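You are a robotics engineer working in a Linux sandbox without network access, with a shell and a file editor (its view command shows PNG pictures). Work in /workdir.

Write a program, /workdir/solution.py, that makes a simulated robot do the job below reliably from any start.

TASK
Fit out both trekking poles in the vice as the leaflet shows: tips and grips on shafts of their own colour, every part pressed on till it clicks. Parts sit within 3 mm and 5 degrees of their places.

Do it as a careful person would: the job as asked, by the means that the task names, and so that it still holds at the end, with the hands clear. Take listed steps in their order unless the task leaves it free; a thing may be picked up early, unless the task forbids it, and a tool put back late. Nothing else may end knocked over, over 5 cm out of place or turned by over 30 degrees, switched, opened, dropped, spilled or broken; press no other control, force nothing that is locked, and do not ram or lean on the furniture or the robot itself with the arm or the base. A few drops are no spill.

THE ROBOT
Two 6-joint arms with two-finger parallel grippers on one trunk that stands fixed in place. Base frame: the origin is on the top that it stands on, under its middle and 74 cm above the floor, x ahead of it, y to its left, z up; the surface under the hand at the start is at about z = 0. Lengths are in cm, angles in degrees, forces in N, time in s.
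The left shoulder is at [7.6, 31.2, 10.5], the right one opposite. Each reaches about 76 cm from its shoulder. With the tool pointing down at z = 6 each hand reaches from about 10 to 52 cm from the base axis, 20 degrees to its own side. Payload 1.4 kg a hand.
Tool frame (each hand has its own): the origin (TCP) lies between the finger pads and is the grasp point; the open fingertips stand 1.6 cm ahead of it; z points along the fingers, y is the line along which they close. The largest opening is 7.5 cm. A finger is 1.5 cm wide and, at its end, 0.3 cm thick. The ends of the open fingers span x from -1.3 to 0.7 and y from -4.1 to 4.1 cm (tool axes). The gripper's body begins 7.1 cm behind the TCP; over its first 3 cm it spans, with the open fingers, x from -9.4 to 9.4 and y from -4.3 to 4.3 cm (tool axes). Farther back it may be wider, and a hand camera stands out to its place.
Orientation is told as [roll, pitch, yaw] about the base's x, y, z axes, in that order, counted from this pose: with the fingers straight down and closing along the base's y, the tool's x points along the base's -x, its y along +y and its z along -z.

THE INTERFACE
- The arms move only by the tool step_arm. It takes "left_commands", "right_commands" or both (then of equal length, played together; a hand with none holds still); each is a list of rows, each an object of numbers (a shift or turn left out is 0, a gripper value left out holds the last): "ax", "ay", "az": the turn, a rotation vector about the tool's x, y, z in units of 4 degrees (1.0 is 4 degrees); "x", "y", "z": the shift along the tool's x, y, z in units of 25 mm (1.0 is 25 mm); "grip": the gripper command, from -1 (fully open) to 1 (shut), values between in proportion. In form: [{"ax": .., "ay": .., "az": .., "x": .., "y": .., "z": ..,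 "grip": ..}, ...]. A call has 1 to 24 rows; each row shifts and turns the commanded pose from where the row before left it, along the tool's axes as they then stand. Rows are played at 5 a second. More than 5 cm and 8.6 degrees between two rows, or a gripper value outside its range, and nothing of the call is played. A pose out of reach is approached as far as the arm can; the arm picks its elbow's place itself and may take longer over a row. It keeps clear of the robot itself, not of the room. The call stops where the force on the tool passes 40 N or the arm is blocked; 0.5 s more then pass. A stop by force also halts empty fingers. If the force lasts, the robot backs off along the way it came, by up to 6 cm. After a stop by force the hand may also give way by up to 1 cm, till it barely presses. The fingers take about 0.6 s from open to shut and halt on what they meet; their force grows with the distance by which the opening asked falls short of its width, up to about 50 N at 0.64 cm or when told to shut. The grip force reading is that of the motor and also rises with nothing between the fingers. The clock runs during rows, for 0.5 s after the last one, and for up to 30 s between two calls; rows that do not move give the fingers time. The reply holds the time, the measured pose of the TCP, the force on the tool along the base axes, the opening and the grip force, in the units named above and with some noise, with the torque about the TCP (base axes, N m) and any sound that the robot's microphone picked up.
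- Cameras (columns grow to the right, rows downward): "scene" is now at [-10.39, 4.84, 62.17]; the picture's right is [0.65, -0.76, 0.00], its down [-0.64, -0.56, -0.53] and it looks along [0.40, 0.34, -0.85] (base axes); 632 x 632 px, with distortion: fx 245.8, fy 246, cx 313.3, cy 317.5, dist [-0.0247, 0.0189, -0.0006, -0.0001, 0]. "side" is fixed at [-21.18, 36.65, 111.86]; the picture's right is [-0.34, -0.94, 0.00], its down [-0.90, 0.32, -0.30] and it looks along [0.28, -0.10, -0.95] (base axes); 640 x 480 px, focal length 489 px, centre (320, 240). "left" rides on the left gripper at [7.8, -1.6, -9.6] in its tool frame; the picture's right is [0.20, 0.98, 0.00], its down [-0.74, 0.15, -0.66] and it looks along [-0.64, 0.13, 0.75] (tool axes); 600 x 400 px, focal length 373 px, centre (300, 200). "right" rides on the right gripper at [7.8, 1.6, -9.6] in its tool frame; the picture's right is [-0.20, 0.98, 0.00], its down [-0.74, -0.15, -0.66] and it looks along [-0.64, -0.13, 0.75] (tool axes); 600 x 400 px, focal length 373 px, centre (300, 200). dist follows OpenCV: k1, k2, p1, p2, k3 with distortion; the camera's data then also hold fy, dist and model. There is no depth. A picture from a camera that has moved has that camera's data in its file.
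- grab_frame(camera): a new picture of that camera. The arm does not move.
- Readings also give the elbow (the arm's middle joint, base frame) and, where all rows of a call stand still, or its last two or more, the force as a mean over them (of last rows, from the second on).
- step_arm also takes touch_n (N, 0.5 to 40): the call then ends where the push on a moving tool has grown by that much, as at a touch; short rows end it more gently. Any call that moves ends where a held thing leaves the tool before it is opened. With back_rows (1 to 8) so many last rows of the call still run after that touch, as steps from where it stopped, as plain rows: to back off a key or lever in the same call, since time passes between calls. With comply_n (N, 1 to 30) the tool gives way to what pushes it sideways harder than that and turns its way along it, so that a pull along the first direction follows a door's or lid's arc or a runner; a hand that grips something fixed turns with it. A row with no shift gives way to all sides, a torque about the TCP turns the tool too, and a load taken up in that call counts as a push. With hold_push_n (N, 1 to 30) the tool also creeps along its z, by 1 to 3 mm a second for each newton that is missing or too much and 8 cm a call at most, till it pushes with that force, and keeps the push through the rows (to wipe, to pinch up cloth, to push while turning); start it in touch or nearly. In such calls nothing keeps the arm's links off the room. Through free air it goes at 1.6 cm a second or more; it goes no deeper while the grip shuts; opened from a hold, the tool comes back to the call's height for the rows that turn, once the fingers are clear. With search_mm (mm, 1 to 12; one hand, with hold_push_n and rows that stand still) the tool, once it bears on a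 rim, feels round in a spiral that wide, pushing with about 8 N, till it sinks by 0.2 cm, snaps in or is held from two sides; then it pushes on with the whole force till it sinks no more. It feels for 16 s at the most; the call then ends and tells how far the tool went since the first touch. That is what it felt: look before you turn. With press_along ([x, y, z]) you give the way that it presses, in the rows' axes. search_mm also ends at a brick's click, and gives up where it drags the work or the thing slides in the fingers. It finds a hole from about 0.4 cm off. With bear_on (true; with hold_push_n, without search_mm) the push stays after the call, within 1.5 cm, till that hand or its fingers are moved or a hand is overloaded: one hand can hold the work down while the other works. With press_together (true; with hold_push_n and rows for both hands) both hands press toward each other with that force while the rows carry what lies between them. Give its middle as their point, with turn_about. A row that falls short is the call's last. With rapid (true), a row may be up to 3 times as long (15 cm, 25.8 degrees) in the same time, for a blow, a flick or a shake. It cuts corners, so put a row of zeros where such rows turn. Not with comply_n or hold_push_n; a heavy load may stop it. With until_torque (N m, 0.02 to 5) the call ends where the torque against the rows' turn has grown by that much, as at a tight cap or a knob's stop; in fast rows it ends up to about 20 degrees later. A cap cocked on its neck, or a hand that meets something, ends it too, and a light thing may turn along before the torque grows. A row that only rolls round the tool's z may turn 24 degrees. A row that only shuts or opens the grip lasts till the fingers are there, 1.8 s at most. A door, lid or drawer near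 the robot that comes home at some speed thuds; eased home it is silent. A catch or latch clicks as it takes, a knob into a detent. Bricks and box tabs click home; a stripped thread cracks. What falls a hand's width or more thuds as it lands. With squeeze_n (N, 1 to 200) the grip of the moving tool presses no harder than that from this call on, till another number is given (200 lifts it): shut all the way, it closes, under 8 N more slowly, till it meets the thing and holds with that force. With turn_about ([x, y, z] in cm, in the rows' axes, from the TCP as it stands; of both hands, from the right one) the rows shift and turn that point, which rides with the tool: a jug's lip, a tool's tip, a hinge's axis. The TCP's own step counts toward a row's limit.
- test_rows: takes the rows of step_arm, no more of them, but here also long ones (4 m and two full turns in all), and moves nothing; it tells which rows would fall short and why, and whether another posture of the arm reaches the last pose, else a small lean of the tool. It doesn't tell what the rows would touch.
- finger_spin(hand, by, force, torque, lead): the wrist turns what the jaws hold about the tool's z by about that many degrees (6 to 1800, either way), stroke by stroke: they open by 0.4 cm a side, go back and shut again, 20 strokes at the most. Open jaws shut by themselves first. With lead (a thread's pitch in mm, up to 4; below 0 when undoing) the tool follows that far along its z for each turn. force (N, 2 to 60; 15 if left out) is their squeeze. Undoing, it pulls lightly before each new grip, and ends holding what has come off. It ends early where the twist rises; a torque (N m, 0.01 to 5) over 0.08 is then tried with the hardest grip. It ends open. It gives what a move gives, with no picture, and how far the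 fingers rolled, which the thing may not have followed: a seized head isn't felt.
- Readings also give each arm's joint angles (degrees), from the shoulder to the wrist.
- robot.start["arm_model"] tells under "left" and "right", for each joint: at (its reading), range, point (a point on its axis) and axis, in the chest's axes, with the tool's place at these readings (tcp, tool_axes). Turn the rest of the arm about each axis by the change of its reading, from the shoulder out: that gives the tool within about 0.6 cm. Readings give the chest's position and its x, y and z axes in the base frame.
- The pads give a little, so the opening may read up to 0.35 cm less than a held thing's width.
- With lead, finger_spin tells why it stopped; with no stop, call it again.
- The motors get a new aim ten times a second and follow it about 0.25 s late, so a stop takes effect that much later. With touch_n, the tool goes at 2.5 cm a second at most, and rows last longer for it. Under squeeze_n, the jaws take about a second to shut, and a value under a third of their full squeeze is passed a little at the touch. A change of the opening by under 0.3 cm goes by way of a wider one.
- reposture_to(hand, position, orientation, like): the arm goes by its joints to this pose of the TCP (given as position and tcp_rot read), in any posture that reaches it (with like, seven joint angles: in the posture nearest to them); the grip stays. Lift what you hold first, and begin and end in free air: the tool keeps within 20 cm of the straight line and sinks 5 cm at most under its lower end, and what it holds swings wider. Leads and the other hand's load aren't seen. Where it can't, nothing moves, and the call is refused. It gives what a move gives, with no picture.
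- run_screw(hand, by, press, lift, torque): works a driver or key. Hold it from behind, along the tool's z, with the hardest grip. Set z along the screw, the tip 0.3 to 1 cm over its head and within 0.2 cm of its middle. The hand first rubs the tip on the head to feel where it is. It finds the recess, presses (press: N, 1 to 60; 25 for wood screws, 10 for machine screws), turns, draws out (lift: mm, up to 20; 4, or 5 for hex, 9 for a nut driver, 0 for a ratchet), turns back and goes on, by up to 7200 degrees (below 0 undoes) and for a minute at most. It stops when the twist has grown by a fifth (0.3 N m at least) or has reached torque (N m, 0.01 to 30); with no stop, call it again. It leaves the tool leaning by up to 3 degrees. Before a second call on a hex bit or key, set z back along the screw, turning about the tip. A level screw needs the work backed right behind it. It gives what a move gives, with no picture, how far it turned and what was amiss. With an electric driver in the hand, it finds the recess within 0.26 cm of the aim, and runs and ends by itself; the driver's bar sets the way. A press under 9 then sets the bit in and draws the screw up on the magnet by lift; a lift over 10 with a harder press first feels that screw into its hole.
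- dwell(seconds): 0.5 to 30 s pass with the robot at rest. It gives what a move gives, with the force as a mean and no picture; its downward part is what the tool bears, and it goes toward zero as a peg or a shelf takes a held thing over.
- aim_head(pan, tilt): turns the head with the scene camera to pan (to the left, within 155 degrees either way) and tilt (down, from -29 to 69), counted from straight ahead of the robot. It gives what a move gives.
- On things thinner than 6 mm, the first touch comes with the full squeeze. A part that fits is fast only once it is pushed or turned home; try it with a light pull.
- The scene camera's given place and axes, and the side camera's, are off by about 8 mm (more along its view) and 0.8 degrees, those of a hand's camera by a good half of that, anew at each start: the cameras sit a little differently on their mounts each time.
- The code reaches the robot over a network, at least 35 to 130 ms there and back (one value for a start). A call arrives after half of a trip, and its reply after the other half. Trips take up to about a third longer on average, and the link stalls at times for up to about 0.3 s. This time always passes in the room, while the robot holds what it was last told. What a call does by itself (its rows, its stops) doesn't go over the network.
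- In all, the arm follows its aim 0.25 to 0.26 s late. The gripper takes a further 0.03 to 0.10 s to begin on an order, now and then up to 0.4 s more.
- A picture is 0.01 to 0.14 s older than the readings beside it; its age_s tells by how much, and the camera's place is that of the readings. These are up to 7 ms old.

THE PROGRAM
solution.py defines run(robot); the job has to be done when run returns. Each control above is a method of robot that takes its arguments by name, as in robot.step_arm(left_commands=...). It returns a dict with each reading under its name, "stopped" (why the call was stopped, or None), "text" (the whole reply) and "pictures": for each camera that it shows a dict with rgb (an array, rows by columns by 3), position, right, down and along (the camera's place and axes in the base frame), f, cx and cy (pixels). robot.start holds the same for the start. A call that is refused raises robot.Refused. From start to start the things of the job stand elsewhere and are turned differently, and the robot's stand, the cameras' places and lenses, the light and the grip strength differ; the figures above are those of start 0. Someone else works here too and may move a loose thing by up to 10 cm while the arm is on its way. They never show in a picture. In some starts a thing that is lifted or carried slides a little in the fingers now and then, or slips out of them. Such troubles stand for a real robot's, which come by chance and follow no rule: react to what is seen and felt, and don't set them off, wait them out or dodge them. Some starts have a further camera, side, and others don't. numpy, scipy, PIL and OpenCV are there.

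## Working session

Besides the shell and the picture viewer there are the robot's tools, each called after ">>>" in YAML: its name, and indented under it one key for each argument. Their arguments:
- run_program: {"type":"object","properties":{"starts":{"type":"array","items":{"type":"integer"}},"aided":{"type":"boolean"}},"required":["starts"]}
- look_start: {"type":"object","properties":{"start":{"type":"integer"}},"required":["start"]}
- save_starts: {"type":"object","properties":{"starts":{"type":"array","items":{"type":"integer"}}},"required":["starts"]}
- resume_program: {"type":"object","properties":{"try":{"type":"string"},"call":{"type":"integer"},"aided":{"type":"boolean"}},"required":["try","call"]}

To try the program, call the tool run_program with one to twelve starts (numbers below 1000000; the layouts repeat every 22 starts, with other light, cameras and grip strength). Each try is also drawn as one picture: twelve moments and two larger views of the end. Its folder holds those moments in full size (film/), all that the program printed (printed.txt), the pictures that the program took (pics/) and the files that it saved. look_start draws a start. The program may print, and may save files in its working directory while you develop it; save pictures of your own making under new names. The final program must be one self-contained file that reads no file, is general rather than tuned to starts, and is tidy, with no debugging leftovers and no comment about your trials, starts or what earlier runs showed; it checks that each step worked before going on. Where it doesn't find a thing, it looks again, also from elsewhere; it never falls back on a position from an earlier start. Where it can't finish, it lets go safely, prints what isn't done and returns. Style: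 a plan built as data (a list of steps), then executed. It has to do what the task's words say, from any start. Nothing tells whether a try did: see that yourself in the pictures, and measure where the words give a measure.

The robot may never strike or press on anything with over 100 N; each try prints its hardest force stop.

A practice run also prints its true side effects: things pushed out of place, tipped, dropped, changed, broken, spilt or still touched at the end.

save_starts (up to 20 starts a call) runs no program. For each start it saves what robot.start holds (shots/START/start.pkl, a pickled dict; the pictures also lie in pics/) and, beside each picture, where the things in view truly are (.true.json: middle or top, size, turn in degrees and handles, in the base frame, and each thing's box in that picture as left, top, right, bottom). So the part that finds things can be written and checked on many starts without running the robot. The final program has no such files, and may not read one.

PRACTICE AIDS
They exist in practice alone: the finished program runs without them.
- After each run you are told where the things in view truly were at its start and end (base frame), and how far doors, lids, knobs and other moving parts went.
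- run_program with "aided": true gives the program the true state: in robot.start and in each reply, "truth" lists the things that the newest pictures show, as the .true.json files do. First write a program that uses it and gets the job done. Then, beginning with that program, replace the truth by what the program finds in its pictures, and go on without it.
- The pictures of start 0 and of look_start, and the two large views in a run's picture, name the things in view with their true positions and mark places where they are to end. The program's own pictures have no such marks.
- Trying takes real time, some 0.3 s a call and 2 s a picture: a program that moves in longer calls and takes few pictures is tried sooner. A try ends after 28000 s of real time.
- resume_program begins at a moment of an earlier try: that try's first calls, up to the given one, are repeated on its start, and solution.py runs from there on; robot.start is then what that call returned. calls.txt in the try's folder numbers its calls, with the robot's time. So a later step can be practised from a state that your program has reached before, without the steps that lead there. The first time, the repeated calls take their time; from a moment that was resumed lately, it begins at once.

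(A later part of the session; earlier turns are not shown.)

View /workdir/runs/041_start243/film.png

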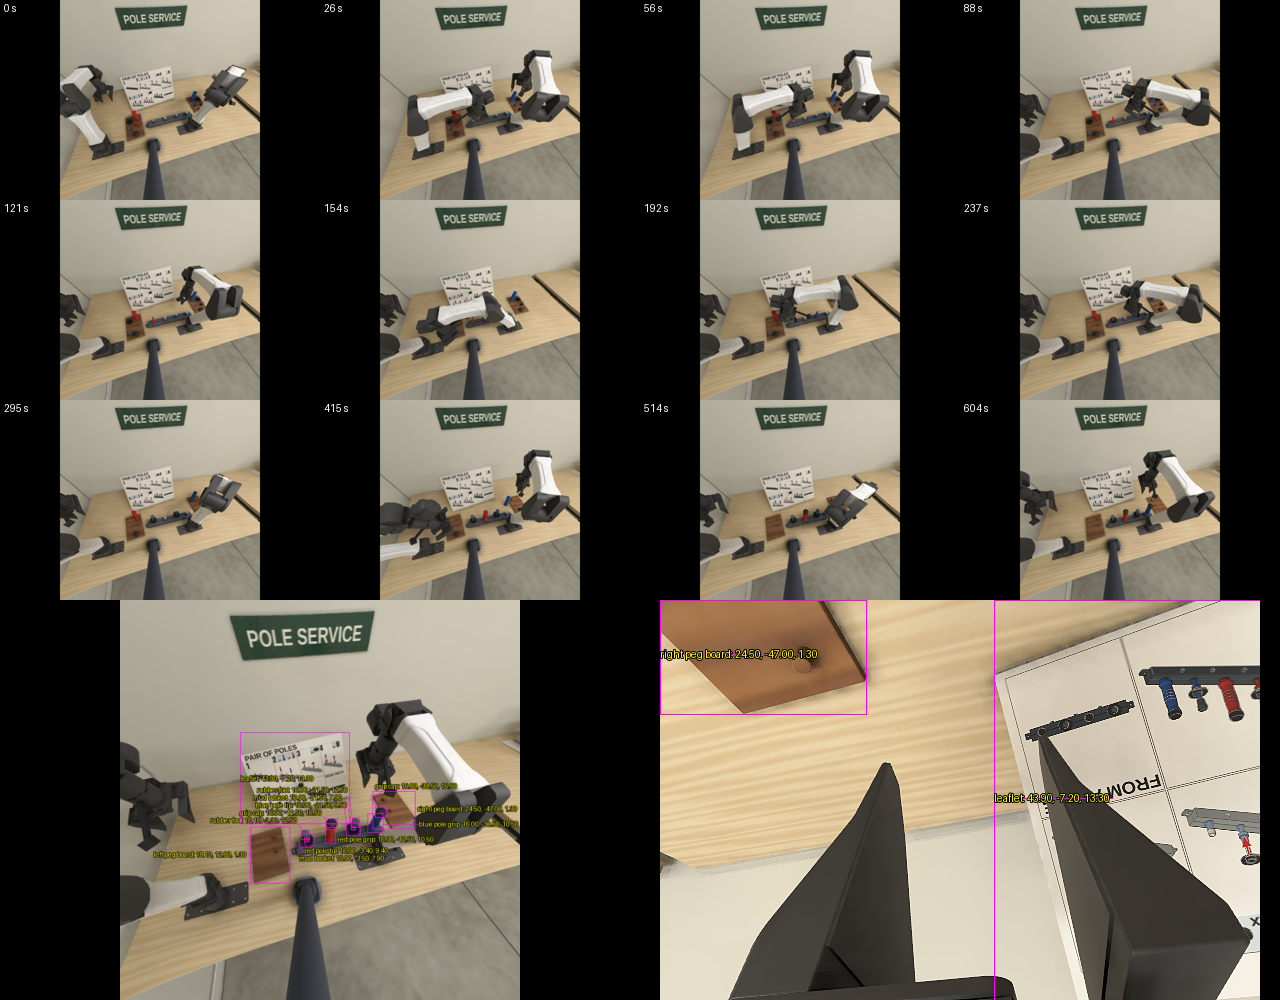

